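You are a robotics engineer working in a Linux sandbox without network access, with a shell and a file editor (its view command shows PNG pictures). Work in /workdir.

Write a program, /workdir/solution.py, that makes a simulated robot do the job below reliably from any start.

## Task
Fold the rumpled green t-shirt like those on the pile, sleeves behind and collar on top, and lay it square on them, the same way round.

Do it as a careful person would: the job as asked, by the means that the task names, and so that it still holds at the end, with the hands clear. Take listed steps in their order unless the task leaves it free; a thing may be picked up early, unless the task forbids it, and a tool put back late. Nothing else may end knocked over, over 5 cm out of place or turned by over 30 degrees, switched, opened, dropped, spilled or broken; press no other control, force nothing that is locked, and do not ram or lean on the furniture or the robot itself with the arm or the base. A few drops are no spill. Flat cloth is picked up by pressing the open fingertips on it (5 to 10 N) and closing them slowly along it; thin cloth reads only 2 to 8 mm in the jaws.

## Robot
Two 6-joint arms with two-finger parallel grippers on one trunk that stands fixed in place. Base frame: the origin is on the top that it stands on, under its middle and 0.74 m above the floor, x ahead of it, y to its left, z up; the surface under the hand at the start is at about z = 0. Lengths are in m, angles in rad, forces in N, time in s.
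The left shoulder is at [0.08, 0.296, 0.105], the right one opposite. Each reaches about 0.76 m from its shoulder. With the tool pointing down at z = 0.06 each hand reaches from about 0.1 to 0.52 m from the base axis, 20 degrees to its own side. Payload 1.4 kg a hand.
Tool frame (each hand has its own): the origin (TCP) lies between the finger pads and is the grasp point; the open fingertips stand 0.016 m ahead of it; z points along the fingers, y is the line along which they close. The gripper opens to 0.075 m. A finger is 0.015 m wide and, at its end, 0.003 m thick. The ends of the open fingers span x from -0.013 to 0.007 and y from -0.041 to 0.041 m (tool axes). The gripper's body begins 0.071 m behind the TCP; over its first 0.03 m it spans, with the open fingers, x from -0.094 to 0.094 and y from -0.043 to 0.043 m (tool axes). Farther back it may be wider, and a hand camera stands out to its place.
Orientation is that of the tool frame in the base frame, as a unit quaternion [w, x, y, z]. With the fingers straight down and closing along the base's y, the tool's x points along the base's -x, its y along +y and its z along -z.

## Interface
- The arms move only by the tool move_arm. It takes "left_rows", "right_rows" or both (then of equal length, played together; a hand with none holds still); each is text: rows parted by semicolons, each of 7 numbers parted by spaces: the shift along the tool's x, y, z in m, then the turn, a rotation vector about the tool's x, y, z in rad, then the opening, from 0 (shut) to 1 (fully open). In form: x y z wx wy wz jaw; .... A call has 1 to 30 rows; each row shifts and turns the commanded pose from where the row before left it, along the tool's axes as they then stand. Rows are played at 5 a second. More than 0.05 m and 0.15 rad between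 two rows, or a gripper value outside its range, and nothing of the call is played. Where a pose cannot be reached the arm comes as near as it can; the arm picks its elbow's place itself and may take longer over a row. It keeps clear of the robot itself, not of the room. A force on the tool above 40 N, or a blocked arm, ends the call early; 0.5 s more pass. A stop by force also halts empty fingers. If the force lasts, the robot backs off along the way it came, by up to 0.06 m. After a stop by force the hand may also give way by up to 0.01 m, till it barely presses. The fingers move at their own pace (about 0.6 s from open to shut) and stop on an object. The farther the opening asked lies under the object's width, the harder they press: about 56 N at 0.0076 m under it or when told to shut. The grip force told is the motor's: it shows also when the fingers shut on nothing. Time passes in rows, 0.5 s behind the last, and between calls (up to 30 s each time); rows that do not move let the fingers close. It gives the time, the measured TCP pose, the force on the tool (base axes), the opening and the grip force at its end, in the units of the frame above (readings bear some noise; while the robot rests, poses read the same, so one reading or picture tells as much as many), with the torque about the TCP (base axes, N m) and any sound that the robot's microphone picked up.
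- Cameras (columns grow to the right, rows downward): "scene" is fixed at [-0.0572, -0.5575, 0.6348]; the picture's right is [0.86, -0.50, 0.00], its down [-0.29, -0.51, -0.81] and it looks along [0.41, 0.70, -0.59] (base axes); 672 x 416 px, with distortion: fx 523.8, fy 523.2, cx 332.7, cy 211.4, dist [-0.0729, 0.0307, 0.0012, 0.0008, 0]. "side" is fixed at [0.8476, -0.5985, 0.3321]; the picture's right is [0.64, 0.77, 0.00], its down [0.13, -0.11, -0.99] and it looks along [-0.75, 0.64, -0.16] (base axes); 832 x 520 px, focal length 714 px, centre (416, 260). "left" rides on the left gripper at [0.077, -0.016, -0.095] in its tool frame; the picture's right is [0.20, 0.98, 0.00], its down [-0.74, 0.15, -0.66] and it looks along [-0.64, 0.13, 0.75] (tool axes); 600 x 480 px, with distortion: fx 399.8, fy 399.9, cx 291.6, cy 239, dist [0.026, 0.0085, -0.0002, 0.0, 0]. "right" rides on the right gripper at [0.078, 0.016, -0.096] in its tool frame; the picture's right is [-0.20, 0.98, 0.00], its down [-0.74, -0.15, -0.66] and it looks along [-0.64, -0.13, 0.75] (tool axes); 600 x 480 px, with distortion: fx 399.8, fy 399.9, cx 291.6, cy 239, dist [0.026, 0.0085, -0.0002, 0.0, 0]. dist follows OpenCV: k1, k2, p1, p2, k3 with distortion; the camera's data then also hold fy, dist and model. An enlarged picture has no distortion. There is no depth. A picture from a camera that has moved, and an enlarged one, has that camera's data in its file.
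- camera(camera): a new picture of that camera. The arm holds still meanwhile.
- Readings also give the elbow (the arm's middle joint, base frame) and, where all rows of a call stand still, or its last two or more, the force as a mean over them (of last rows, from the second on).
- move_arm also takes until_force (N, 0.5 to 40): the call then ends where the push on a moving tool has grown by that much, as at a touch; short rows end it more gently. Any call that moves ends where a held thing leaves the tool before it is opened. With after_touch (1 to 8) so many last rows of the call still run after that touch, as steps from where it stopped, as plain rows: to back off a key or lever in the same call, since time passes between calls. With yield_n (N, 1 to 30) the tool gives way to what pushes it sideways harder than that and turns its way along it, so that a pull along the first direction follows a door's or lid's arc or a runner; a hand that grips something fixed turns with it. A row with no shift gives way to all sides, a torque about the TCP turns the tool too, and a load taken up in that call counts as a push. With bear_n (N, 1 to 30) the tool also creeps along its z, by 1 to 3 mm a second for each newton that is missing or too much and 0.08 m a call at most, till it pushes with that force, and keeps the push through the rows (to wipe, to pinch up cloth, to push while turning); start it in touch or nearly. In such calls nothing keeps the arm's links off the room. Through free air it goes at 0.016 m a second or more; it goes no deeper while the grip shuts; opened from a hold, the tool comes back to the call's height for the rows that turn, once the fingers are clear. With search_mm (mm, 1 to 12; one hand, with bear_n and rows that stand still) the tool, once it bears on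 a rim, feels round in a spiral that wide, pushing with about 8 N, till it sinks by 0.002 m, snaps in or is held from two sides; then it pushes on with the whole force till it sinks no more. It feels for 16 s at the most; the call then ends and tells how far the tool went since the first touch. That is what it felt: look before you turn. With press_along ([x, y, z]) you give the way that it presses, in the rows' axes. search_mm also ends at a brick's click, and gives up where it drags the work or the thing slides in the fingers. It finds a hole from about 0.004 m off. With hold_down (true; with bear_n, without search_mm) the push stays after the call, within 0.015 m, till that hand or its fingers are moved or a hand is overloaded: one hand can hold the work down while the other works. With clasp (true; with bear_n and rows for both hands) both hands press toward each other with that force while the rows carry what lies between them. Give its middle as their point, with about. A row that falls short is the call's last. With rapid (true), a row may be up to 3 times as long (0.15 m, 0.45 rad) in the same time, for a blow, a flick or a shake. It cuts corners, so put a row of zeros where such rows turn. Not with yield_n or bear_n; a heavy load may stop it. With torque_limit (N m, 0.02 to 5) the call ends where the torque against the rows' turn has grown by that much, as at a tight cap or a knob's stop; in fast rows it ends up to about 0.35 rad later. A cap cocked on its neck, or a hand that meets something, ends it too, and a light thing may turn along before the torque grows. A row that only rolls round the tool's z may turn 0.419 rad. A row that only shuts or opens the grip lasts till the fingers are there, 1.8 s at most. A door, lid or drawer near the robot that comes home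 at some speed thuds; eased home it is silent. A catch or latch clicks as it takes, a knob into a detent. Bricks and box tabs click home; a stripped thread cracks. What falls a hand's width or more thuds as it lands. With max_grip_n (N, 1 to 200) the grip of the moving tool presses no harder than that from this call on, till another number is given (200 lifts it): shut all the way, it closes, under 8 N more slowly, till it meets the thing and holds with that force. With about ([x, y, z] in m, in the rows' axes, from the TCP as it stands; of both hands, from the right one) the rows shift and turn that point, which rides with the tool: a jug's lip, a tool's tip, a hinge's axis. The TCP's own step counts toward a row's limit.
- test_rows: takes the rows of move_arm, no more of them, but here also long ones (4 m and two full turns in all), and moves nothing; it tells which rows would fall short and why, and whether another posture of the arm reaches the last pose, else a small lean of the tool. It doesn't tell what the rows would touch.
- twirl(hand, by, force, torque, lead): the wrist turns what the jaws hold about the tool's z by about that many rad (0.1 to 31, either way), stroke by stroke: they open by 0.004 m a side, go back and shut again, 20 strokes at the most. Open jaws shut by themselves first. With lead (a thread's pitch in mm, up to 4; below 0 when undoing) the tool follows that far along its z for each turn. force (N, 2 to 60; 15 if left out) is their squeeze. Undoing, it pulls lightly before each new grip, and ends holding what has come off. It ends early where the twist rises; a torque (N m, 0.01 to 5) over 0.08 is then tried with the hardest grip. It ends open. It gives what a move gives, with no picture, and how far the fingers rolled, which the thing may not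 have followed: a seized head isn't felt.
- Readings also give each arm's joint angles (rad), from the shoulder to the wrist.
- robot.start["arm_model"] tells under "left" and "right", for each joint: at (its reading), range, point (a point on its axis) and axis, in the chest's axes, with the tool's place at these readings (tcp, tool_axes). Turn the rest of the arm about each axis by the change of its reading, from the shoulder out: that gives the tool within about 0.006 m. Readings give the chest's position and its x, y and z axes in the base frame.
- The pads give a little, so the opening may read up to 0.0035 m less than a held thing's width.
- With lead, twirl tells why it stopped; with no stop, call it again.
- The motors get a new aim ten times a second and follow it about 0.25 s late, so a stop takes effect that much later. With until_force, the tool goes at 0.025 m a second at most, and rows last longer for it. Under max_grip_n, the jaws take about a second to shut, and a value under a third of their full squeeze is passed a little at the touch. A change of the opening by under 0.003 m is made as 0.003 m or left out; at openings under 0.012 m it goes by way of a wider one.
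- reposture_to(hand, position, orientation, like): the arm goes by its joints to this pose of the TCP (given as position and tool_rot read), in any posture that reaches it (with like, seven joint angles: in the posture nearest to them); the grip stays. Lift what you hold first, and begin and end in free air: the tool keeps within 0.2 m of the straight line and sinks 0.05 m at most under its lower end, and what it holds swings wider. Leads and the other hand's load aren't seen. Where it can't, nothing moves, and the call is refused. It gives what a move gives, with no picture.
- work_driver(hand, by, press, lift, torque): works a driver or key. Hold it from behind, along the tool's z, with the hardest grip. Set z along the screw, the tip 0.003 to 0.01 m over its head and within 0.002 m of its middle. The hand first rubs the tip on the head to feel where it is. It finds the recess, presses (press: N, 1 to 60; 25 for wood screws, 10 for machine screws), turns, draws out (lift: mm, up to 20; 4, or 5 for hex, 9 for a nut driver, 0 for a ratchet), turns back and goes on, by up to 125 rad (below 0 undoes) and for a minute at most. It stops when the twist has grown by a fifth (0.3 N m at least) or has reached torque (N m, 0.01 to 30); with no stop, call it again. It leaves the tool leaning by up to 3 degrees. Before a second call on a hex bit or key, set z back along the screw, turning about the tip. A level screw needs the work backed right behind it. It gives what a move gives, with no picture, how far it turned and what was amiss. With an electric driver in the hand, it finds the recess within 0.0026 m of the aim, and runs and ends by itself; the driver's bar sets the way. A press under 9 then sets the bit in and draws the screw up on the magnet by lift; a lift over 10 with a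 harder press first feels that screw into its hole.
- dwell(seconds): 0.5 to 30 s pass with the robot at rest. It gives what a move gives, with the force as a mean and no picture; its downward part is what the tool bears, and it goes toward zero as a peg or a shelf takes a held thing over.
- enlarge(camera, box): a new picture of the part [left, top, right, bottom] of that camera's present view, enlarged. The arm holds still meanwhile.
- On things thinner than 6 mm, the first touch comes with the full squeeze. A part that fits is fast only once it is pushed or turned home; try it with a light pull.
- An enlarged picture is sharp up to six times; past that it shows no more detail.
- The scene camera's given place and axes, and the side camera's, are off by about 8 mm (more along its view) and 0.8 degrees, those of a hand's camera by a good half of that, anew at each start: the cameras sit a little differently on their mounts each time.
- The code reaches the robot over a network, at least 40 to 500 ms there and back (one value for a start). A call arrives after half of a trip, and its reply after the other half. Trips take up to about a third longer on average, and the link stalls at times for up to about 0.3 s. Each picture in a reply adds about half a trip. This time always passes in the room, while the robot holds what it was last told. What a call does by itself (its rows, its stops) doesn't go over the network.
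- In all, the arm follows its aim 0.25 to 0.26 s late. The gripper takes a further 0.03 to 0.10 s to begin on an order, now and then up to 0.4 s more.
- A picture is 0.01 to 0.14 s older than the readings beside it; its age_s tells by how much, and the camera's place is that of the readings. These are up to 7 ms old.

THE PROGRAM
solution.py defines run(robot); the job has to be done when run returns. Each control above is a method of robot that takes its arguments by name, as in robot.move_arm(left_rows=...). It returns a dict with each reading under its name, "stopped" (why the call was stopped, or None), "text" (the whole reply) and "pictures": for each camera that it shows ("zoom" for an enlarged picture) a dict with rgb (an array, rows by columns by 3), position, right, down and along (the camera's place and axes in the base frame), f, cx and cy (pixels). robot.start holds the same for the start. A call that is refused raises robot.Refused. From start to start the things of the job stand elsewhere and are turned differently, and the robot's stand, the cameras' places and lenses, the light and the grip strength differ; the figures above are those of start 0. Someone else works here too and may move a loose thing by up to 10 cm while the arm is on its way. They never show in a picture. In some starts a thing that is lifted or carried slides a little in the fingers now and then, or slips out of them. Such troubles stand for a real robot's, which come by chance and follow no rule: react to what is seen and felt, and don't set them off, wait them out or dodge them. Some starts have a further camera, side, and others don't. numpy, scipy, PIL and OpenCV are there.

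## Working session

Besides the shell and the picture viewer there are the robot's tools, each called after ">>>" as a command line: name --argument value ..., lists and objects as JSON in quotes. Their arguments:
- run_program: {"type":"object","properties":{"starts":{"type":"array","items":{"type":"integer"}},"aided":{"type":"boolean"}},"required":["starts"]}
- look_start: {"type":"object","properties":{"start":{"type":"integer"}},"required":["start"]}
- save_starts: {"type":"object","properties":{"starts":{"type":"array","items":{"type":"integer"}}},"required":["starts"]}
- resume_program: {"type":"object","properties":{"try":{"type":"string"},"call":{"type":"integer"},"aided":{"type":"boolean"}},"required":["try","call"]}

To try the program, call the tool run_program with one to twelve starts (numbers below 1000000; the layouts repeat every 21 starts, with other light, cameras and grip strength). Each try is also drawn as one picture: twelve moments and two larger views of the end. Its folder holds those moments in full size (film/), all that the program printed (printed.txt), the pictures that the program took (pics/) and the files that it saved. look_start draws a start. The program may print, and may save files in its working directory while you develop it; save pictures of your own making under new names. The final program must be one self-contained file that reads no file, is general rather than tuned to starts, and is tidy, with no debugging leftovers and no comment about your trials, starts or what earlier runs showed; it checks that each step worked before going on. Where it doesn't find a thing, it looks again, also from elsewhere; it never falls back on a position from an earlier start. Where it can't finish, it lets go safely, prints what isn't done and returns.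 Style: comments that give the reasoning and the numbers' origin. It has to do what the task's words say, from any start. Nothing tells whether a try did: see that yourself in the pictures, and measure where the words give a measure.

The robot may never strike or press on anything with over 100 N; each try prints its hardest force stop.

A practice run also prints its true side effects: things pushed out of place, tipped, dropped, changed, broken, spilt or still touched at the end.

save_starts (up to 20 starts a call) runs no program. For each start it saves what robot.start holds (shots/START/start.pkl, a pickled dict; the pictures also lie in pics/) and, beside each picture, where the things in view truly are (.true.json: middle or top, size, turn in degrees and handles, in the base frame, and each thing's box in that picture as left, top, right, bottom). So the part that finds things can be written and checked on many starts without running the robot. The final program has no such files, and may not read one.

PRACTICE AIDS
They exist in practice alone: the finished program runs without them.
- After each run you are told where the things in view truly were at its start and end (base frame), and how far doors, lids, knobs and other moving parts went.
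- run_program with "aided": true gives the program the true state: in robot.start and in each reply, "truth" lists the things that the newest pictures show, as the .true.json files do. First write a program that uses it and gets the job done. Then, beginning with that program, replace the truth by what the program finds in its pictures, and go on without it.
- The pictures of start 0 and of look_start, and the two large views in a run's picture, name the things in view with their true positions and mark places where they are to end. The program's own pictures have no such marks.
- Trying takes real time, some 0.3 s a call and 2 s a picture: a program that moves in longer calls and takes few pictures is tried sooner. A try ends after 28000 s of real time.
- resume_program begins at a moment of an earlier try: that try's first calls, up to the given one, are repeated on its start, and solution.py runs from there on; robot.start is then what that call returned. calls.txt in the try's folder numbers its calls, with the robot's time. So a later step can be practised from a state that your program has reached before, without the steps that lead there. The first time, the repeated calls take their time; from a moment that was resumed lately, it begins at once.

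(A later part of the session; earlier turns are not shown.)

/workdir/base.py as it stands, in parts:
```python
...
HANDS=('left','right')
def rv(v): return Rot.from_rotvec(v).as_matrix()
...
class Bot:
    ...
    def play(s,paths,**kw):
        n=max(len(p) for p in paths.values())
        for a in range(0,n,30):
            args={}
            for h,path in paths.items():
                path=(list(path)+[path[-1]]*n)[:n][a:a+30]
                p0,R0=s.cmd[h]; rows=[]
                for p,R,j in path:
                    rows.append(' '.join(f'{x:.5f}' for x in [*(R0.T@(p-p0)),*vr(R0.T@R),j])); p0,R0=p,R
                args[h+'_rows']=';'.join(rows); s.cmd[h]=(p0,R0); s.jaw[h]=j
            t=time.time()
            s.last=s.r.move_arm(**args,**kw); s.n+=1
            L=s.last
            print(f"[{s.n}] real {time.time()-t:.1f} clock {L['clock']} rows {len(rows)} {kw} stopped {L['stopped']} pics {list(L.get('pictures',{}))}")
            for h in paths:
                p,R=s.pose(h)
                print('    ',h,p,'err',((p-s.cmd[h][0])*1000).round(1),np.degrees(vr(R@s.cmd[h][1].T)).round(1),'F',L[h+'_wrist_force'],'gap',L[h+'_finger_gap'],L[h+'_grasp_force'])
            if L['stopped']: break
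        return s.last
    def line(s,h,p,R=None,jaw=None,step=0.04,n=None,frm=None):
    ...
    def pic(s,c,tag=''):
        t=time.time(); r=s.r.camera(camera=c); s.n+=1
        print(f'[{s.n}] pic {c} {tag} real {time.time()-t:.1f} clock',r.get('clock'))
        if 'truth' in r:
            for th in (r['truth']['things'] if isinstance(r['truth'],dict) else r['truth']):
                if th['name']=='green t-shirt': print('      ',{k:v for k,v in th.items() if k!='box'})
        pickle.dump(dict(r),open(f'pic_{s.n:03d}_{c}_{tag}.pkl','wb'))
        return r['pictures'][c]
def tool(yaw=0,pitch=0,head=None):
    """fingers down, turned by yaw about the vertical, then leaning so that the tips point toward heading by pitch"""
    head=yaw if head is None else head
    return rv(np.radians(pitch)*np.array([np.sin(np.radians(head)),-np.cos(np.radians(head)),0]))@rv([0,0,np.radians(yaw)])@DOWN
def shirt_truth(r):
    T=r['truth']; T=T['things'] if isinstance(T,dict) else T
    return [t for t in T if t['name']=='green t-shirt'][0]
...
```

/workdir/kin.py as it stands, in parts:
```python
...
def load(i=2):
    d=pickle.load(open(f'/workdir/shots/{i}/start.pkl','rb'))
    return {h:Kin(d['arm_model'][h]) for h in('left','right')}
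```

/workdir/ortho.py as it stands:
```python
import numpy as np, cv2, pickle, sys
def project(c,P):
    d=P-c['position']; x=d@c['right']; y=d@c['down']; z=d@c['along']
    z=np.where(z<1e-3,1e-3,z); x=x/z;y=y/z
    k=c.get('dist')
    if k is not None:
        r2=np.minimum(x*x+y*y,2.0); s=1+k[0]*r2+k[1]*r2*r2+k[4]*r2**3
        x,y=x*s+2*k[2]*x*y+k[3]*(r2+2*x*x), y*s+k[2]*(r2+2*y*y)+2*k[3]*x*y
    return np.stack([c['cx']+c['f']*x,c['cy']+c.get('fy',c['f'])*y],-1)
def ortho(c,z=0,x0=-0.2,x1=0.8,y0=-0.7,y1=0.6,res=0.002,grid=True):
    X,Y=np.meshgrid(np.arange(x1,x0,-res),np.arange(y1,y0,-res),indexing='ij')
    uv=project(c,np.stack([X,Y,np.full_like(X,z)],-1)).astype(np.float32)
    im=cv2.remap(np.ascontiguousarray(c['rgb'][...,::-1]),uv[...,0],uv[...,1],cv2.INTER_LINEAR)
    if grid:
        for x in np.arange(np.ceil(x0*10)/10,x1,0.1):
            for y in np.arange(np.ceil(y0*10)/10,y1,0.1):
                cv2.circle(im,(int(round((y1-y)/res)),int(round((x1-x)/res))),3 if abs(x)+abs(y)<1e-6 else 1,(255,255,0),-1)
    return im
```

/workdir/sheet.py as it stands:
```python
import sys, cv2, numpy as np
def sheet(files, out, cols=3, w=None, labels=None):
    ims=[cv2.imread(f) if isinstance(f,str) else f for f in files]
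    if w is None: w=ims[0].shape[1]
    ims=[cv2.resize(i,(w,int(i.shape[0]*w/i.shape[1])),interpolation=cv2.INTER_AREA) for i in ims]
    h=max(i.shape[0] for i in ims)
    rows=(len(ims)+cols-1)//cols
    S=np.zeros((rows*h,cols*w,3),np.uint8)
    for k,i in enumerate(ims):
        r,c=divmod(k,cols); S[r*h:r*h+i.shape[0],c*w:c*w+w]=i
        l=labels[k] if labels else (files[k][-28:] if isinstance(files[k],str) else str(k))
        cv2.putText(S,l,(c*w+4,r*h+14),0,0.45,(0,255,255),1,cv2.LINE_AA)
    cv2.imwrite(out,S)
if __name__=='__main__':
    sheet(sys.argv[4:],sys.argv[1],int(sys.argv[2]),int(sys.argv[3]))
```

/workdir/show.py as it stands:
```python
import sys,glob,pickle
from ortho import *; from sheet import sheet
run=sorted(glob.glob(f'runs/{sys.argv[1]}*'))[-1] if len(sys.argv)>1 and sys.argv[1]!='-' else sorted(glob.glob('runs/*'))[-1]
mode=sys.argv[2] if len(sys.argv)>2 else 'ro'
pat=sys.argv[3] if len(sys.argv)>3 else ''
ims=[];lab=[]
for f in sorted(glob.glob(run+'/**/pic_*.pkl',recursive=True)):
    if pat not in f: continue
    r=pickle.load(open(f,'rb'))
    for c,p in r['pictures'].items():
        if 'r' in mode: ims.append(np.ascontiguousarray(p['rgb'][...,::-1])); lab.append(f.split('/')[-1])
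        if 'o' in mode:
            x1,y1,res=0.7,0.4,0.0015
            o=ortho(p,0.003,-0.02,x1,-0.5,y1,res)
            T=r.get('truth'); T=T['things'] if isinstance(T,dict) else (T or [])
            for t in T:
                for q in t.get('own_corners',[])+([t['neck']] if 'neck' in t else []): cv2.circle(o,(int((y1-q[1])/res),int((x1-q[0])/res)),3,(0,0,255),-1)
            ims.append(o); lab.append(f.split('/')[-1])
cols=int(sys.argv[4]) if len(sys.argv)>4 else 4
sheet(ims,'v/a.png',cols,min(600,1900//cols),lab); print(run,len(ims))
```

```bash
cd /workdir; python3 show.py - r; R=$(ls -d runs/* | tail -1); grep -v -E '^(left_|right_|chest|clock)' $R/printed.txt | cut -c1-400
```

```text
runs/004_start19 10
{'left': array([0.42816 , 0.138125, 0.      ]), 'right': array([ 0.41309771, -0.06656532,  0.        ])} -7.001267557495338
left (array([ 0.48151779,  0.5023049 ,  1.60484963,  0.86309425,  1.53360458,
       -0.85920433]), np.float64(0.00017607061173807622))
right (array([ 0.63120305,  0.80963234,  1.10757212,  1.22422265,  1.57071685,
       -0.46840902]), np.float64(3.9039785376866924e-05))
[1] real 1.3 clock 2.0 rows 10 {} stopped None pics []
     left [0.4169 0.1875 0.1167] err [-11.3  49.4  -3.3] [ 0.6  4.  23.3] F [1.0, -0.1, 0.4] gap 0.0749 0.2
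     right [ 0.41   -0.1134  0.1202] err [ -3.1 -46.8   0.2] [  1.1  -0.7 -13.5] F [-3.2, -2.0, -1.4] gap 0.0749 0.1
[2] real 0.8 clock 3.1 rows 2 {} stopped None pics []
     left [0.417  0.1859 0.051 ] err [-11.2  47.8   1. ] [ 0.3  3.3 23.3] F [2.1, 0.0, 1.8] gap 0.0749 0.0
     right [ 0.4089 -0.1133  0.0448] err [ -4.2 -46.7  -5.2] [  0.2   0.5 -13.3] F [4.1, 1.8, 0.3] gap 0.0749 0.0
[3] pic left above real 0.9 clock None
       {'name': 'green t-shirt', 'centre': [0.3, 0.038, 0.009], 'corners': [[0.359, 0.27, 0.003], [0.129, 0.14, 0.002], [0.329, -0.172, 0.003], [0.488, 0.002, 0.007]], 'top_z': 0.051, 'own_corners': [[0.129, 0.14, 0.002], [0.202, -0.089, 0.002], [0.341, -0.167, 0.002], [0.37, 0.263, 0.003]], 'lies_open': 0.64, 'neck': [0.471, 0.017, 0.002]}
[4] pic right above real 0.8 clock None
       {'name': 'green t-shirt', 'centre': [0.3, 0.038, 0.009], 'corners': [[0.359, 0.27, 0.003], [0.129, 0.14, 0.002], [0.329, -0.172, 0.003], [0.488, 0.002, 0.007]], 'top_z': 0.051, 'own_corners': [[0.129, 0.14, 0.002], [0.202, -0.089, 0.002], [0.341, -0.167, 0.002], [0.37, 0.263, 0.003]], 'lies_open': 0.64, 'neck': [0.471, 0.017, 0.002]}
[5] pic side above real 0.7 clock None
       {'name': 'green t-shirt', 'centre': [0.3, 0.038, 0.009], 'corners': [[0.359, 0.27, 0.003], [0.129, 0.14, 0.002], [0.329, -0.172, 0.003], [0.488, 0.002, 0.007]], 'top_z': 0.051, 'own_corners': [[0.129, 0.14, 0.002], [0.202, -0.089, 0.002], [0.341, -0.167, 0.002], [0.37, 0.263, 0.003]], 'lies_open': 0.64, 'neck': [0.471, 0.017, 0.002]}
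[6] real 6.6 clock 6.1 rows 12 {'until_force': 5} stopped stopped in row 9 (left hand): the force on the tool changed by as much as was asked; the commanded pose now lies on the row's line, as far along as the tool got pics []
     left [0.4128 0.1868 0.0216] err [-15.4  48.7  31.6] [ 0.2  3.3 23.3] F [-0.5, 0.6, 0.2] gap 0.0749 0.1
left joints allow a turn about the tool's z of: [1.396, -2.793]
stopped in row 9 (left hand): the force on the tool changed by as much as was asked; the commanded pose now lies on the row's line, as far along as the tool got
[7] real 5.9 clock 7.4 rows 3 {} stopped None pics []
     left [0.4129 0.1866 0.0216] err [ 0.1 -0.2  0. ] [0. 0. 0.] F [0.1, 1.0, 0.3] gap 0.0749 0.0
[8] real 36.5 clock 15.8 rows 15 {'bear_n': 7} stopped stopped in row 12 (left hand): the held thing left the tool; the commanded pose is now the measured one pics []
     left [0.4088 0.1843 0.0212] err [-4.  -2.5 -0.4] [-0.3  0.8 -0.1] F [-0.4, 0.0, 0.8] gap 0.007 0.8
left joints allow a turn about the tool's z of: [1.396, -2.793]
stopped in row 12 (left hand): the held thing left the tool; the commanded pose is now the measured one
[9] real 11.0 clock 18.1 rows 12 {'until_force': 5} stopped stopped in row 9 (right hand): the force on the tool changed by as much as was asked; the commanded pose now lies on the row's line, as far along as the tool got pics []
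     right [ 0.4084 -0.113   0.0197] err [ -4.7 -46.4  29.7] [  0.5   0.2 -13.3] F [-1.1, -1.1, -0.2] gap 0.0749 0.0
right joints allow a turn about the tool's z of: [2.443, -1.745]
stopped in row 9 (right hand): the force on the tool changed by as much as was asked; the commanded pose now lies on the row's line, as far along as the tool got
[10] real 5.9 clock 19.4 rows 3 {} stopped None pics []
     right [ 0.4085 -0.1132  0.0196] err [ 0.1 -0.2 -0.1] [-0.2  0.2  0. ] F [0.2, -0.6, 0.1] gap 0.0749 0.0
[11] real 44.6 clock 28.2 rows 15 {'bear_n': 7} stopped None pics []
     right [ 0.4093 -0.1125  0.0153] err [ 0.9  0.5 -4.4] [ 0.  -0.4 -0. ] F [2.3, 1.4, 7.8] gap 0.0018 55.1
right joints allow a turn about the tool's z of: [2.443, -1.745]
[12] pic left pinch real 2.0 clock None
       {'name': 'green t-shirt', 'centre': [0.316, 0.039, 0.008], 'corners': [[0.385, 0.279, 0.002], [0.131, 0.153, 0.002], [0.365, -0.191, 0.003], [0.504, -0.018, 0.003]], 'top_z': 0.046, 'own_corners': [[0.131, 0.153, 0.002], [0.198, -0.084, 0.002], [0.376, -0.185, 0.005], [0.395, 0.27, 0.003]], 'lies_open': 0.69, 'neck': [0.489, 0.037, 0.002]}
[13] pic right pinch real 1.7 clock None
       {'name': 'green t-shirt', 'centre': [0.316, 0.039, 0.008], 'corners': [[0.385, 0.279, 0.002], [0.131, 0.153, 0.002], [0.365, -0.191, 0.003], [0.504, -0.018, 0.003]], 'top_z': 0.046, 'own_corners': [[0.131, 0.153, 0.002], [0.198, -0.084, 0.002], [0.376, -0.185, 0.005], [0.395, 0.27, 0.003]], 'lies_open': 0.69, 'neck': [0.489, 0.037, 0.002]}
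[14] pic side pinch real 1.6 clock None
       {'name': 'green t-shirt', 'centre': [0.316, 0.039, 0.008], 'corners': [[0.385, 0.279, 0.002], [0.131, 0.153, 0.002], [0.365, -0.191, 0.003], [0.504, -0.018, 0.003]], 'top_z': 0.046, 'own_corners': [[0.131, 0.153, 0.002], [0.198, -0.084, 0.002], [0.376, -0.185, 0.005], [0.395, 0.27, 0.003]], 'lies_open': 0.69, 'neck': [0.489, 0.037, 0.002]}
[15] real 8.1 clock 30.8 rows 6 {} stopped None pics []
     left [0.4281 0.1391 0.1219] err [-0.1  1.   1.9] [-0.6 -0.2 -0.2] F [-7.1, 3.8, -3.2] gap 0.0029 48.9
     right [ 0.4203 -0.0676  0.0927] err [  7.2  -1.  -27.3] [ 0.9 -1.4  0.1] F [-5.2, -3.3, -2.0] gap 0.0018 54.9
[16] pic left lift real 1.2 clock None
       {'name': 'green t-shirt', 'centre': [0.333, 0.037, 0.025], 'corners': [[0.446, 0.201, 0.053], [0.131, 0.153, 0.002], [0.198, -0.084, 0.002], [0.521, -0.017, 0.011]], 'top_z': 0.114, 'own_corners': [[0.131, 0.153, 0.002], [0.198, -0.084, 0.002], [0.398, -0.139, 0.064], [0.454, 0.191, 0.065]], 'lies_open': 0.58, 'neck': [0.511, 0.036, 0.007]}
[17] pic right lift real 1.3 clock None
       {'name': 'green t-shirt', 'centre': [0.333, 0.037, 0.025], 'corners': [[0.446, 0.203, 0.055], [0.131, 0.153, 0.002], [0.198, -0.084, 0.002], [0.521, -0.017, 0.011]], 'top_z': 0.114, 'own_corners': [[0.131, 0.153, 0.002], [0.198, -0.084, 0.002], [0.396, -0.139, 0.065], [0.454, 0.192, 0.065]], 'lies_open': 0.58, 'neck': [0.51, 0.036, 0.007]}
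[18] pic side lift real 1.5 clock None
       {'name': 'green t-shirt', 'centre': [0.333, 0.037, 0.025], 'corners': [[0.447, 0.202, 0.054], [0.131, 0.153, 0.002], [0.198, -0.084, 0.002], [0.521, -0.017, 0.011]], 'top_z': 0.114, 'own_corners': [[0.131, 0.153, 0.002], [0.198, -0.084, 0.002], [0.397, -0.139, 0.064], [0.454, 0.191, 0.065]], 'lies_open': 0.58, 'neck': [0.511, 0.036, 0.007]}
[19] pic scene lift real 1.4 clock None
       {'name': 'green t-shirt', 'centre': [0.333, 0.037, 0.025], 'corners': [[0.446, 0.202, 0.054], [0.131, 0.153, 0.002], [0.198, -0.084, 0.002], [0.521, -0.017, 0.011]], 'top_z': 0.114, 'own_corners': [[0.131, 0.153, 0.002], [0.198, -0.084, 0.002], [0.397, -0.139, 0.064], [0.454, 0.191, 0.065]], 'lies_open': 0.58, 'neck': [0.511, 0.036, 0.007]}
```

View /workdir/v/a.png

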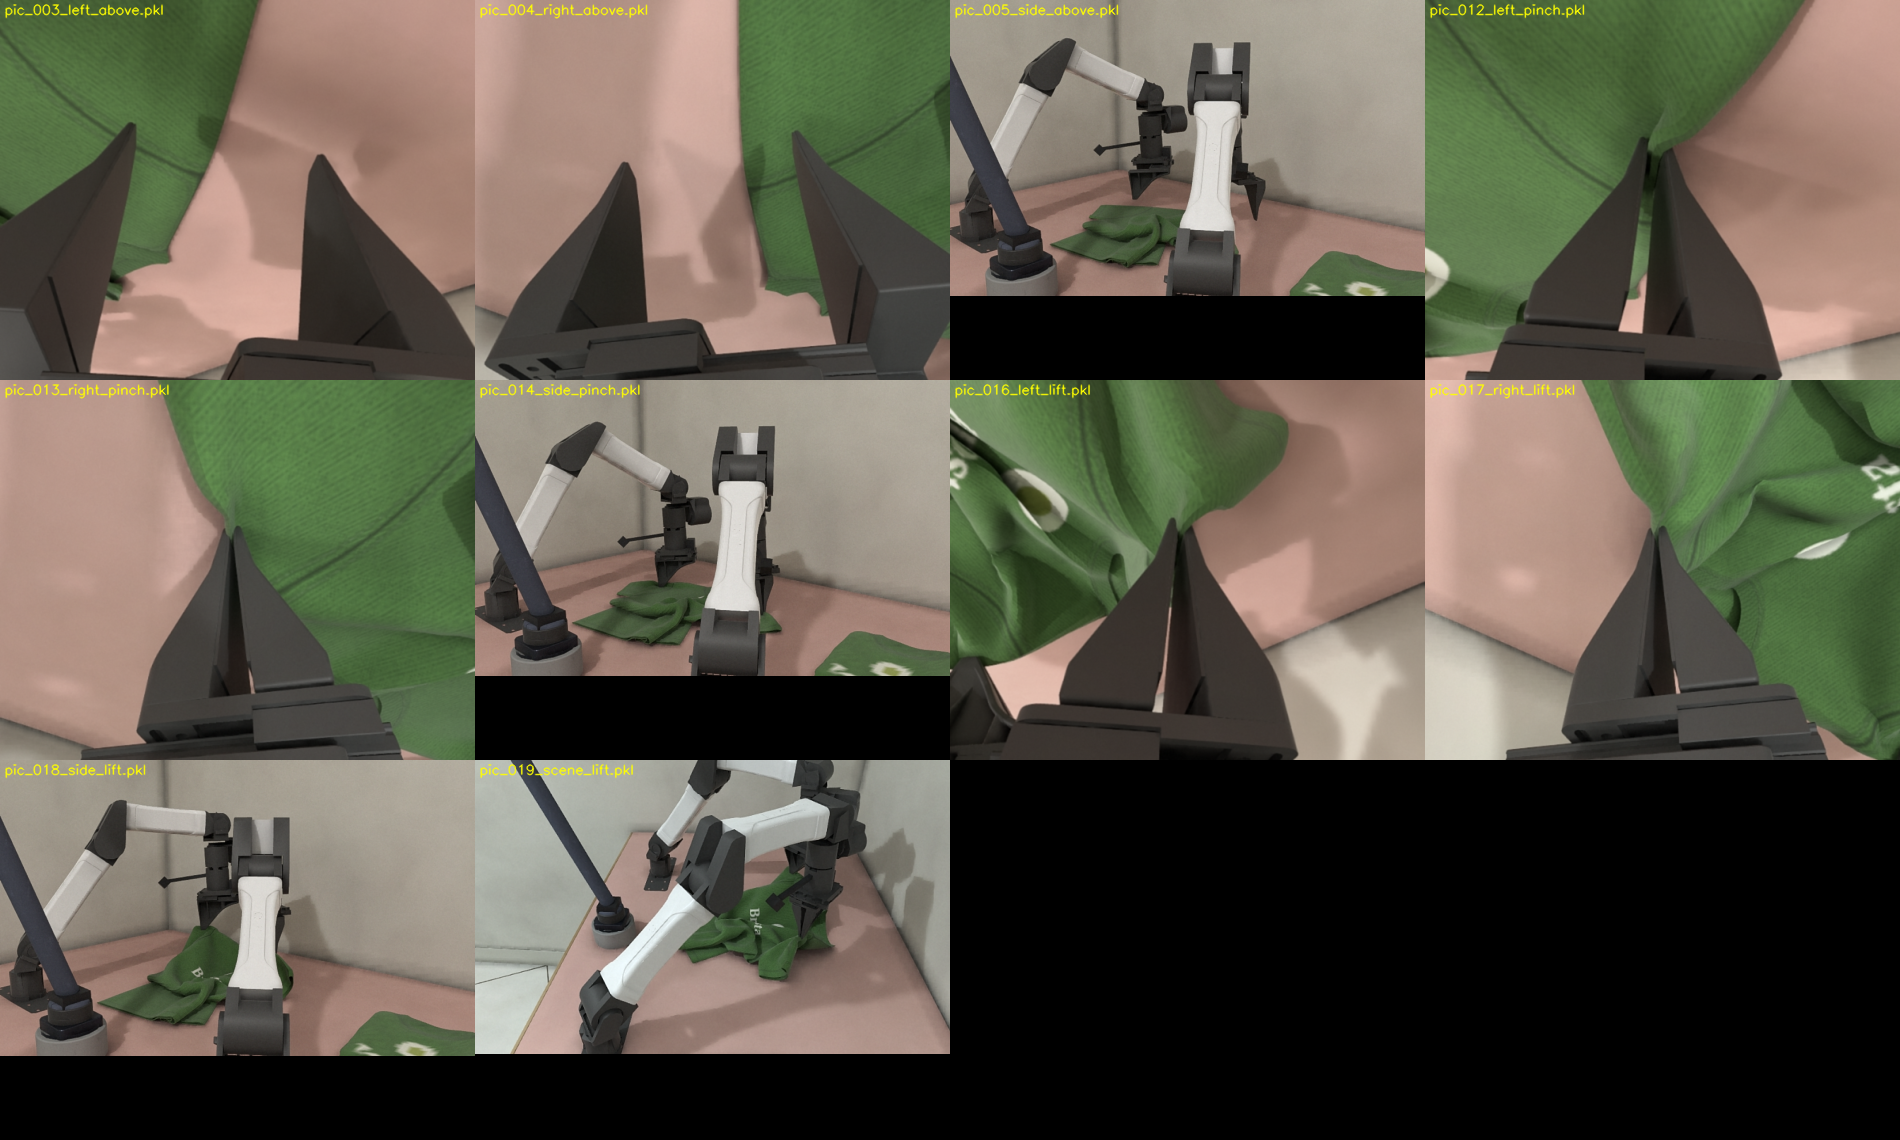

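```bash
cd /workdir; python3 - <<'E'
s=open('base.py').read()
s=s.replace("""            if L['stopped']: break
""","""            for l in L['text'].split('\\n'):
                if not l.startswith(('left_','right_','chest','clock','stopped')) and 'joints allow' not in l: print('     >>',l[:400])
            if L['stopped']: break
""")
s=s.replace("print('      ',{k:v for k,v in th.items() if k!='box'})","""
                    line=f"own {th['own_corners']} neck {th.get('neck')} open {th['lies_open']} top {th['top_z']}"
                    if line!=getattr(s,'tl',''): print('      ',line)
                    s.tl=line""")
s=s.replace("print(f'[{s.n}] pic {c} {tag} real {time.time()-t:.1f} clock',r.get('clock'))","pass")
s=s.replace("stopped {L['stopped']} pics {list(L.get('pictures',{}))}","{(L['stopped'] or '')[:90]}")
open('base.py','w').write(s)
E
python3 sheet.py v/a.png 2 800 runs/004_start19/pics/*_{left,right}.png >/dev/null; ls runs/004_start19/pics/; python3 - <<'E'
import glob
from sheet import sheet
f=sorted(glob.glob('/workdir/runs/004_start19/pics/*.png'))
sheet(f[-4:],'/workdir/v/a.png',2,800)
E
cat > e3.py <<'E'
def run(robot):
    b=Bot(robot)
    t=shirt_truth(robot.start)
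    c=np.array(t['centre']);n=np.array(t['neck']); a=np.arctan2(n[1]-c[1],n[0]-c[0]); A=rv([0,0,a]); c[2]=0
    G={'left':c+A@[0.115,0.115,0],'right':c+A@[0.125,-0.09,0]}
    a=np.degrees(a)
    Rg={'left':tool(a-90+20,10,-40),'right':tool(a+90-20,0)}
    b.play({h:b.line(h,G[h]+[0,0,0.12],Rg[h]) for h in HANDS})
    print(b.last['text'])
    b.pic('side')
E
cat base.py e3.py > solution.py
```

```text
000_left.json
000_left.png
000_right.json
000_right.png
000_scene.json
000_scene.png
000_side.json
000_side.png
003_left.json
003_left.png
004_right.json
004_right.png
005_side.json
005_side.png
015_left.json
015_left.png
016_right.json
016_right.png
017_side.json
017_side.png
019_left.json
019_left.png
020_right.json
020_right.png
021_side.json
021_side.png
022_scene.json
022_scene.png
```

View /workdir/v/a.png

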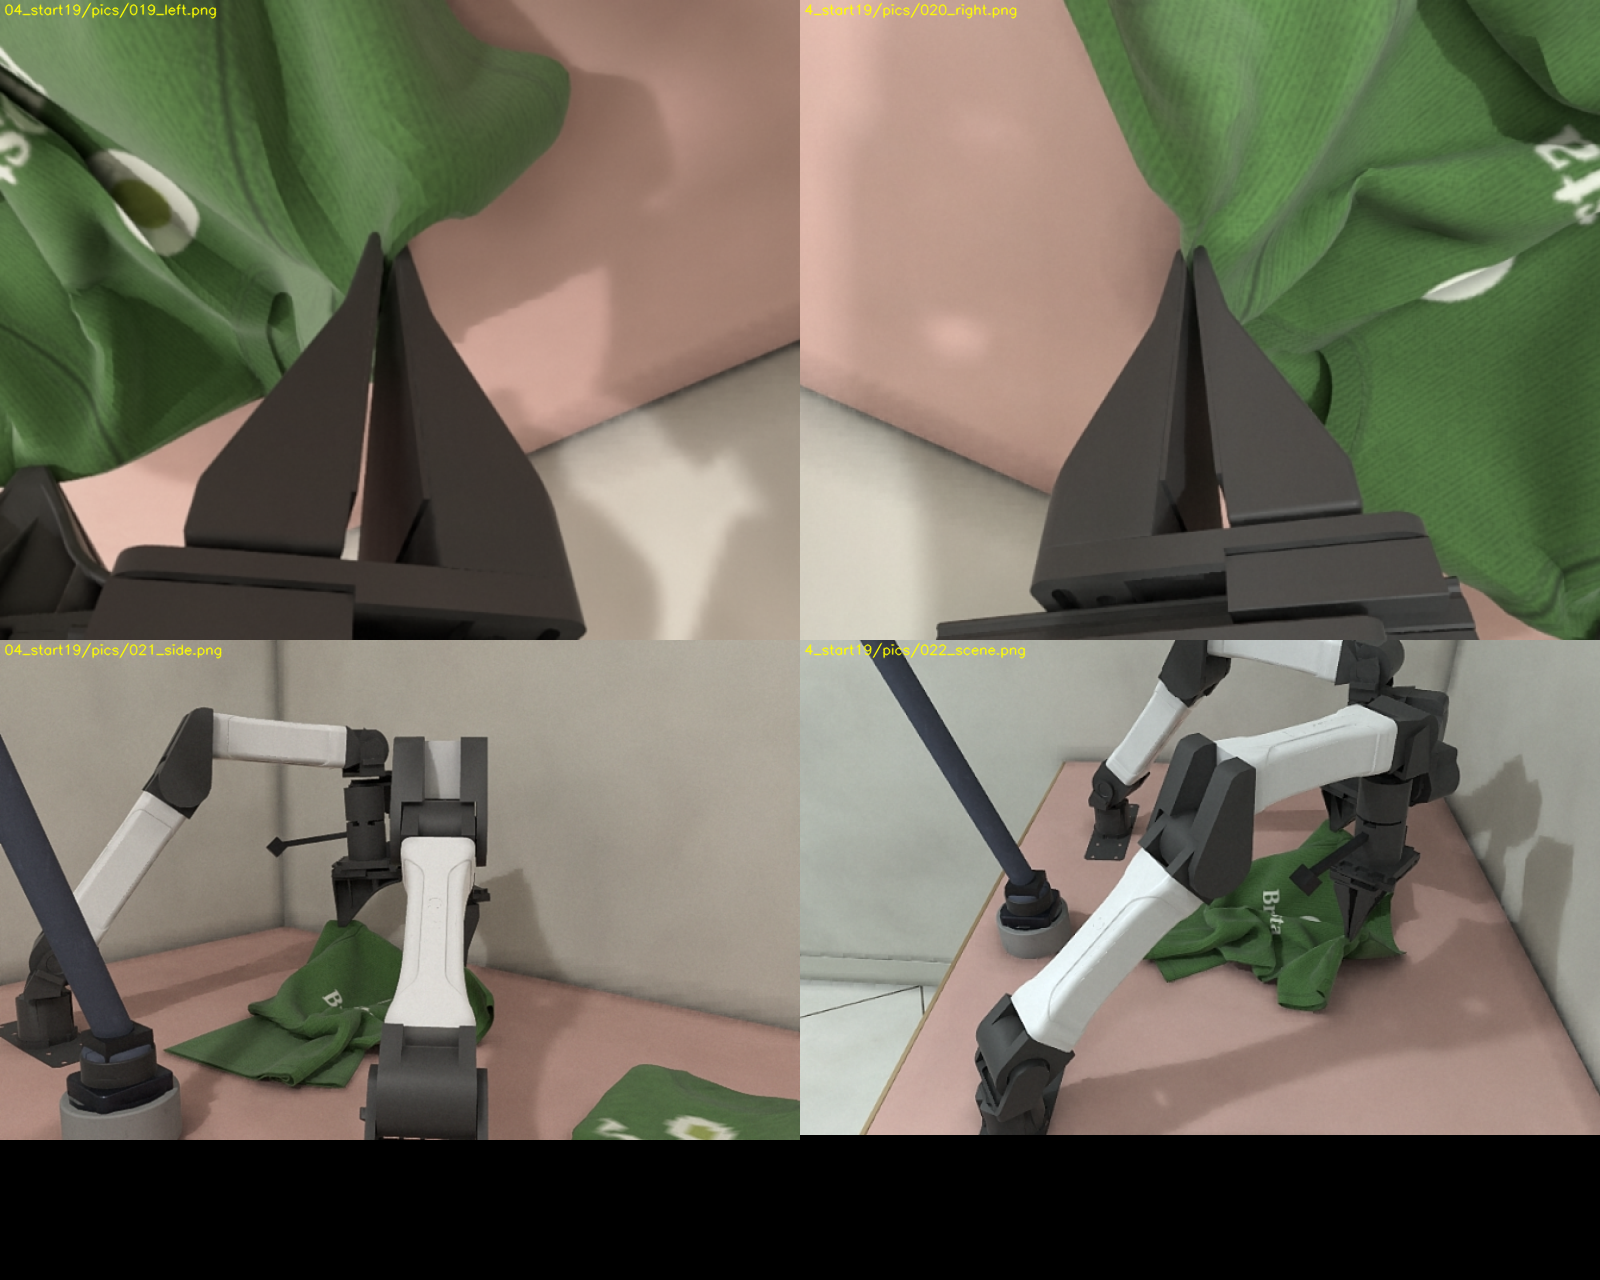

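>>> run_program --starts '[19]' --aided true

```text
start 19: the program ran to its end; ended at 2 s after 2 calls; force stops 0; side effects: none; picture: runs/005_start19/film.png
truly, at the start (base frame, m): green t-shirt middle [0.3, 0.038, 0.009], its own corners (two of the hem, then the upper outer ends) [[0.129, 0.14, 0.002], [0.202, -0.089, 0.002], [0.341, -0.167, 0.002], [0.37, 0.263, 0.003]], the middle of its top edge [0.471, 0.017, 0.002], 64% lying open; folded green t-shirt middle [0.298, -0.417, 0.031], turned -89.0 degrees; folded green t-shirt middle [0.309, -0.424, 0.01], turned -91.0 degrees
truly, at the end (base frame, m): green t-shirt middle [0.3, 0.038, 0.009], its own corners (two of the hem, then the upper outer ends) [[0.129, 0.14, 0.002], [0.202, -0.089, 0.002], [0.341, -0.167, 0.002], [0.37, 0.263, 0.003]], the middle of its top edge [0.471, 0.017, 0.002], 64% lying open; folded green t-shirt middle [0.298, -0.417, 0.031], turned -89.0 degrees
[1] real 1.2 clock 2.1 rows 10 {} 
     left [0.4165 0.1881 0.1159] err [-11.7  50.   -4.1] [ 0.8  4.2 23.4] F [-4.4, 2.1, -2.0] gap 0.0749 0.2
     right [ 0.4119 -0.1116  0.1207] err [ -1.2 -45.    0.7] [  1.2  -1.  -13.5] F [1.1, 0.4, 0.7] gap 0.0749 0.1
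     >> right hand out of reach, approached as far as the arm can: row 7 (row 7: joint 4 at its end (1 is at the shoulder); short by 0.02 m and 0.087 rad)
clock: 2.1
left_position: [0.4165, 0.1881, 0.1159]
left_tool_rot: [0.053, 0.449, 0.892, -0.002]
left_wrist_force: [-4.4, 2.1, -2.0]
left_torque: [0.06, -0.01, 0.0]
left_finger_gap: 0.0749
left_grasp_force: 0.2
left_joint angles: [0.361, 0.442, 0.0, 1.307, 1.286, 1.555, -0.571]
left_elbow: [0.184, 0.2531, 0.3438]
right_position: [0.4119, -0.1116, 0.1207]
right_tool_rot: [0.013, -0.419, 0.908, 0.004]
right_wrist_force: [1.1, 0.4, 0.7]
right_torque: [0.08, -0.02, -0.02]
right_finger_gap: 0.0749
right_grasp_force: 0.1
right_joint angles: [0.525, 0.686, 0.0, 0.915, 1.513, 1.566, -0.337]
right_elbow: [0.2221, -0.206, 0.3091]
right hand out of reach, approached as far as the arm can: row 7 (row 7: joint 4 at its end (1 is at the shoulder); short by 0.02 m and 0.087 rad)
left joints allow a turn about the tool's z of: [1.396, -2.793]
right joints allow a turn about the tool's z of: [2.443, -1.745]
chest position: [0.0, 0.0001, 0.105]
chest axes: [[1.0, 0.0, 0.0], [0.0, 1.0, 0.0], [0.0, 0.0, 1.0]]
       own [[0.129, 0.14, 0.002], [0.202, -0.089, 0.002], [0.341, -0.167, 0.002], [0.37, 0.263, 0.003]] neck [0.471, 0.017, 0.002] open 0.64 top 0.051
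```

```bash
cd /workdir; cat > base.py <<'E'
import time, pickle, glob
import numpy as np, cv2
from scipy.spatial.transform import Rotation as Rot
HANDS=('left','right')
def rv(v): return cv2.Rodrigues(np.array(v,float))[0]
def vr(R): return Rot.from_matrix(R).as_rotvec()
def quat(q): return Rot.from_quat([q[1],q[2],q[3],q[0]]).as_matrix()
DOWN=np.diag([-1,1,-1.]); Z=np.array([0,0,1.])
def V(*a): return np.array(a,float)
class Kin:
    def __init__(s,m,chest):
        k=[0,1,3,4,5,6]
        s.at=np.array(m['at'])[k]; s.rng=np.array(m['range'])[k]
        s.pt=np.array(m['point'])[k]+chest; s.ax=np.array(m['axis'])[k]; s.ax/=np.linalg.norm(s.ax,axis=1)[:,None]
        s.tcp=np.array(m['tcp'])+chest; s.R0=Rot.from_matrix(np.array(m['tool_axes']).T).as_matrix()
        s.lo=s.rng[:,0]+0.06; s.hi=s.rng[:,1]-0.06
    def fk(s,q,full=False):
        R=np.eye(3); t=np.zeros(3); P=[];A=[]
        for i in range(6):
            P.append(R@s.pt[i]+t); A.append(R@s.ax[i])
            r=rv(s.ax[i]*(q[i]-s.at[i]))
            t=R@(s.pt[i]-r@s.pt[i])+t; R=R@r
        p=R@s.tcp+t; Rt=R@s.R0
        return (p,Rt,np.array(P),np.array(A)) if full else (p,Rt)
    def ik(s,p,R,q=None,it=40,w=0.02):
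        q=np.clip(s.at if q is None else q,s.lo,s.hi)
        for _ in range(it):
            pc,Rc,P,A=s.fk(q,True)
            e=np.r_[p-pc,w*vr(R@Rc.T)]
            J=np.r_[np.cross(A,pc-P).T,w*A.T]
            free=np.ones(6,bool)
            for _ in range(3):
                Jf=J*free; dq=np.linalg.solve(Jf.T@Jf+2e-5*np.eye(6),Jf.T@e)
                blk=((q<=s.lo)&(dq<0))|((q>=s.hi)&(dq>0))
                if not blk.any(): break
                free&=~blk
            m=np.abs(dq).max()
            q=np.clip(q+dq*min(1,0.3/max(m,1e-9)),s.lo,s.hi)
            if m<1e-3: break
        return q,np.linalg.norm(e[:3]),np.degrees(np.linalg.norm(e[3:])/w)
def tool(yaw=0,pitch=0,head=None):
    head=yaw if head is None else head
    return rv(np.radians(pitch)*V(np.sin(np.radians(head)),-np.cos(np.radians(head)),0))@rv([0,0,np.radians(yaw)])@DOWN
def which_start(robot):
    p=robot.start['pictures']['scene']['position']
    import json
    for f in glob.glob('/workdir/shots/*/pics/000_scene.json'):
        if np.abs(np.array(json.load(open(f))['position'])-p).max()<1e-3: return int(f.split('/')[3])
class Bot:
    def __init__(s,robot):
        s.r=robot; s.last=robot.start; s.n=0
        if 'left_position' not in s.last: s.last=robot.dwell(seconds=0.5); s.n=1
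        s.kin={h:Kin(s.model(h),V(0,0,0.1049)) for h in HANDS}
        s.cmd={h:s.pose(h) for h in HANDS}
        s.jaw={h:(lambda g:min(1,g) if g>0.15 else 0)(s.last[h+'_finger_gap']/0.075) for h in HANDS}
    def model(s,h):
        if 'arm_model' in s.r.start: return s.r.start['arm_model'][h]
        return pickle.load(open('/workdir/shots/2/start.pkl','rb'))['arm_model'][h]
    def pose(s,h): return np.array(s.last[h+'_position']),quat(s.last[h+'_tool_rot'])
    def q(s,h): return np.array(s.last[h+'_joint angles'])[[0,1,3,4,5,6]]
    def sync(s,hs=HANDS):
        for h in hs: s.cmd[h]=s.pose(h)
    def play(s,paths,**kw):
        n=max(len(p) for p in paths.values())
        for a in range(0,n,30):
            args={}
            for h,path in paths.items():
                path=(list(path)+[path[-1]]*n)[:n][a:a+30]
                p0,R0=s.cmd[h]; rows=[]
                for p,R,j in path:
                    rows.append(' '.join(f'{x:.5f}' for x in [*(R0.T@(p-p0)),*vr(R0.T@R),j])); p0,R0=p,R
                args[h+'_rows']=';'.join(rows); s.cmd[h]=(p0,R0); s.jaw[h]=j
            t=time.time()
            s.last=L=s.r.move_arm(**args,**kw); s.n+=1
            print(f"[{s.n}] real {time.time()-t:.0f} clock {L['clock']} rows {len(rows)} {kw or ''} {(L['stopped'] or '')[:70]}")
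            for h in paths:
                p,R=s.pose(h)
                print('    ',h[0],p.round(3),'err',((p-s.cmd[h][0])*1000).round(),np.degrees(vr(R@s.cmd[h][1].T)).round(),'F',L[h+'_wrist_force'],'gap',L[h+'_finger_gap'],L[h+'_grasp_force'])
            odd=[l for l in L['text'].split('\n') if not l.startswith(('left_','right_','chest','clock','stopped')) and 'joints allow' not in l]
            for l in odd: print('     >>',l[:300])
            if L['stopped'] or 'out of reach' in L['text'] or 'bear_n' in kw:
                s.sync(paths)
                if 'bear_n' not in kw or L['stopped']: break
        return s.last
    def go(s,W,step=0.04,turn=0.13,**kw):
        """W: hand -> list of (p,R[,jaw]) waypoints, equally many; straight lines between, the lean gives way to the joints' ends"""
        cur={h:(*s.cmd[h],s.jaw[h]) for h in W}; q={h:s.q(h) for h in W}; out={h:[cur[h]] for h in W}; worst={h:[0,0] for h in W}
        for k in range(len(next(iter(W.values())))):
            nxt={h:(np.array(W[h][k][0],float),cur[h][1] if W[h][k][1] is None else W[h][k][1],W[h][k][2] if len(W[h][k])>2 else cur[h][2]) for h in W}
            n=max(1,int(np.ceil(max(max(np.linalg.norm(nxt[h][0]-cur[h][0])/step,np.linalg.norm(vr(cur[h][1].T@nxt[h][1]))/turn) for h in W))))
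            for i in range(1,n+1):
                new={}
                for h in W:
                    p=cur[h][0]+(nxt[h][0]-cur[h][0])*i/n; R=cur[h][1]@rv(vr(cur[h][1].T@nxt[h][1])*i/n)
                    q[h],ep,er=s.kin[h].ik(p,R,q[h]); worst[h]=np.maximum(worst[h],[ep*1000,er])
                    new[h]=(p,R) if er<0.5 else s.kin[h].fk(q[h])
                m=int(np.ceil(max(1,*[max(np.linalg.norm(new[h][0]-out[h][-1][0])/0.049,np.linalg.norm(vr(out[h][-1][1].T@new[h][1]))/0.148) for h in W])))
                for h in W:
                    p0,R0,_=out[h][-1]
                    for j in range(1,m+1): out[h].append((p0+(new[h][0]-p0)*j/m,R0@rv(vr(R0.T@new[h][1])*j/m),cur[h][2]+(nxt[h][2]-cur[h][2])*i/n))
            cur=nxt
        if max(w[1] for w in worst.values())>2: print('   ik gave way (mm,deg)',{h:np.round(w).tolist() for h,w in worst.items()})
        return s.play({h:o[1:] for h,o in out.items()},**kw)
    def jpath(s,h,q,jaw=None):
        k=s.kin[h]; q0=k.ik(*s.cmd[h],s.q(h))[0]; q=np.array(q); jaw=s.jaw[h] if jaw is None else jaw
        for n in range(1,80):
            P=[s.cmd[h]]+[k.fk(q0+(q-q0)*i/n) for i in range(1,n+1)]
            if all(np.linalg.norm(a[0]-b[0])<0.048 and np.linalg.norm(vr(a[1].T@b[1]))<0.145 for a,b in zip(P,P[1:])): break
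        return [(p,R,jaw) for p,R in P[1:]]
    def still(s,hs,jaws,**kw): return s.play({h:[(*s.cmd[h],s.jaw[h] if j is None else j) for j in jaws] for h in hs},**kw)
    def pic(s,cs,tag=''):
        for c in cs.split():
            r=s.r.camera(camera=c); s.n+=1
            if 'truth' in r:
                try:
                    th=shirt_truth(r); s.truth=th
                    line=f"own {th['own_corners']} neck {th.get('neck')} open {th['lies_open']} top {th['top_z']}"
                    if line!=getattr(s,'tl',''): print('      ',tag,line)
                    s.tl=line
                except IndexError: pass
            pickle.dump(dict(r,readings={k:v for k,v in s.last.items() if k not in('pictures','truth')}),open(f'pic_{s.n:03d}_{c}_{tag}.pkl','wb'))
        return r['pictures'][c]
def shirt_truth(r):
    T=r['truth']; T=T['things'] if isinstance(T,dict) else T
    return [t for t in T if t['name']=='green t-shirt'][0]
QTOP={'left':[0.25,-0.4,1.43,1.44,0.85,1.95],'right':[0.2,-0.4,1.4,1.44,0.85,1.95]}
QPARK={'left':[0.0,-0.6,1.6,1.4,1.4,0.6],'right':[-0.3,-0.6,1.7,1.3,1.5,0.6]}
def pinch(b,hs,force=7):
    j=b.jaw[hs[0]]
    b.still(hs,[j]*3+[j*0.66,j*0.33,0],bear_n=force)
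    if b.last['stopped']: b.still(hs,[0])
    b.pic('','') if 0 else None
E
cat > e4.py <<'E'
def run(robot):
    b=Bot(robot); k=which_start(robot)
    t=shirt_truth(robot.start)
    c=np.array(t['centre']);n=np.array(t['neck']); a=np.arctan2(n[1]-c[1],n[0]-c[0]); A=rv([0,0,a]); c[2]=0
    O=np.array(t['own_corners'])*[1,1,0]; n[2]=0
    f={19:0.45,0:0.7,40:0.45,10:0.9}.get(k,0.5)
    NL=c+A@[0.175,0.04,0]; NR=c+A@[0.185,-0.01,0]
    G={'left':NL+(O[3]-NL)*f-A@[0.005,0,0],'right':NR+(O[2]-NR)*f-A@[0.0,0,0]}
    half=0.045+0.21*f*0.93
    a=np.degrees(a)
    Rg={'left':tool(a-90+25,0),'right':tool(a+90-25,0)}
    b.go({h:[(G[h]+[0,0,0.10],Rg[h],0.7),(G[h]+[0,0,0.03],Rg[h])] for h in HANDS})
    b.pic('left right','above')
    pinch(b,HANDS)
    b.pic('left right','pinch')
    y0=0.02
    S={'left':1,'right':-1}
    def W(x,z,pit,hw=half): return {h:(V(x,y0+S[h]*hw,z),tool(-S[h]*80,pit,0)) for h in HANDS}
    def seq(*ws): return {h:[w[h] for w in ws] for h in HANDS}
    b.go(seq({h:(G[h]+[0,0,0.08],None) for h in HANDS},W(0.35,0.25,30,half-0.02),W(0.36,0.47,70)),step=0.04)
    b.pic('scene side','hang')
    b.go(seq(W(0.52,0.47,75)),step=0.04)
    b.pic('scene side','hang2')
    b.go(seq(W(0.53,0.38,65),W(0.38,0.22,45),W(0.2,0.06,25),W(0.15,0.035,20)),step=0.03)
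    b.pic('scene side','laid')
    b.still(HANDS,[0.6])
    b.go({h:[(b.cmd[h][0]+[0,0,0.12],None)] for h in HANDS})
    b.play({'left':b.jpath('left',QPARK['left'],1),'right':b.jpath('right',QTOP['right'],1)})
    b.pic('right scene','top')
E
cat base.py e4.py > solution.py
```

```text
(no output)
```

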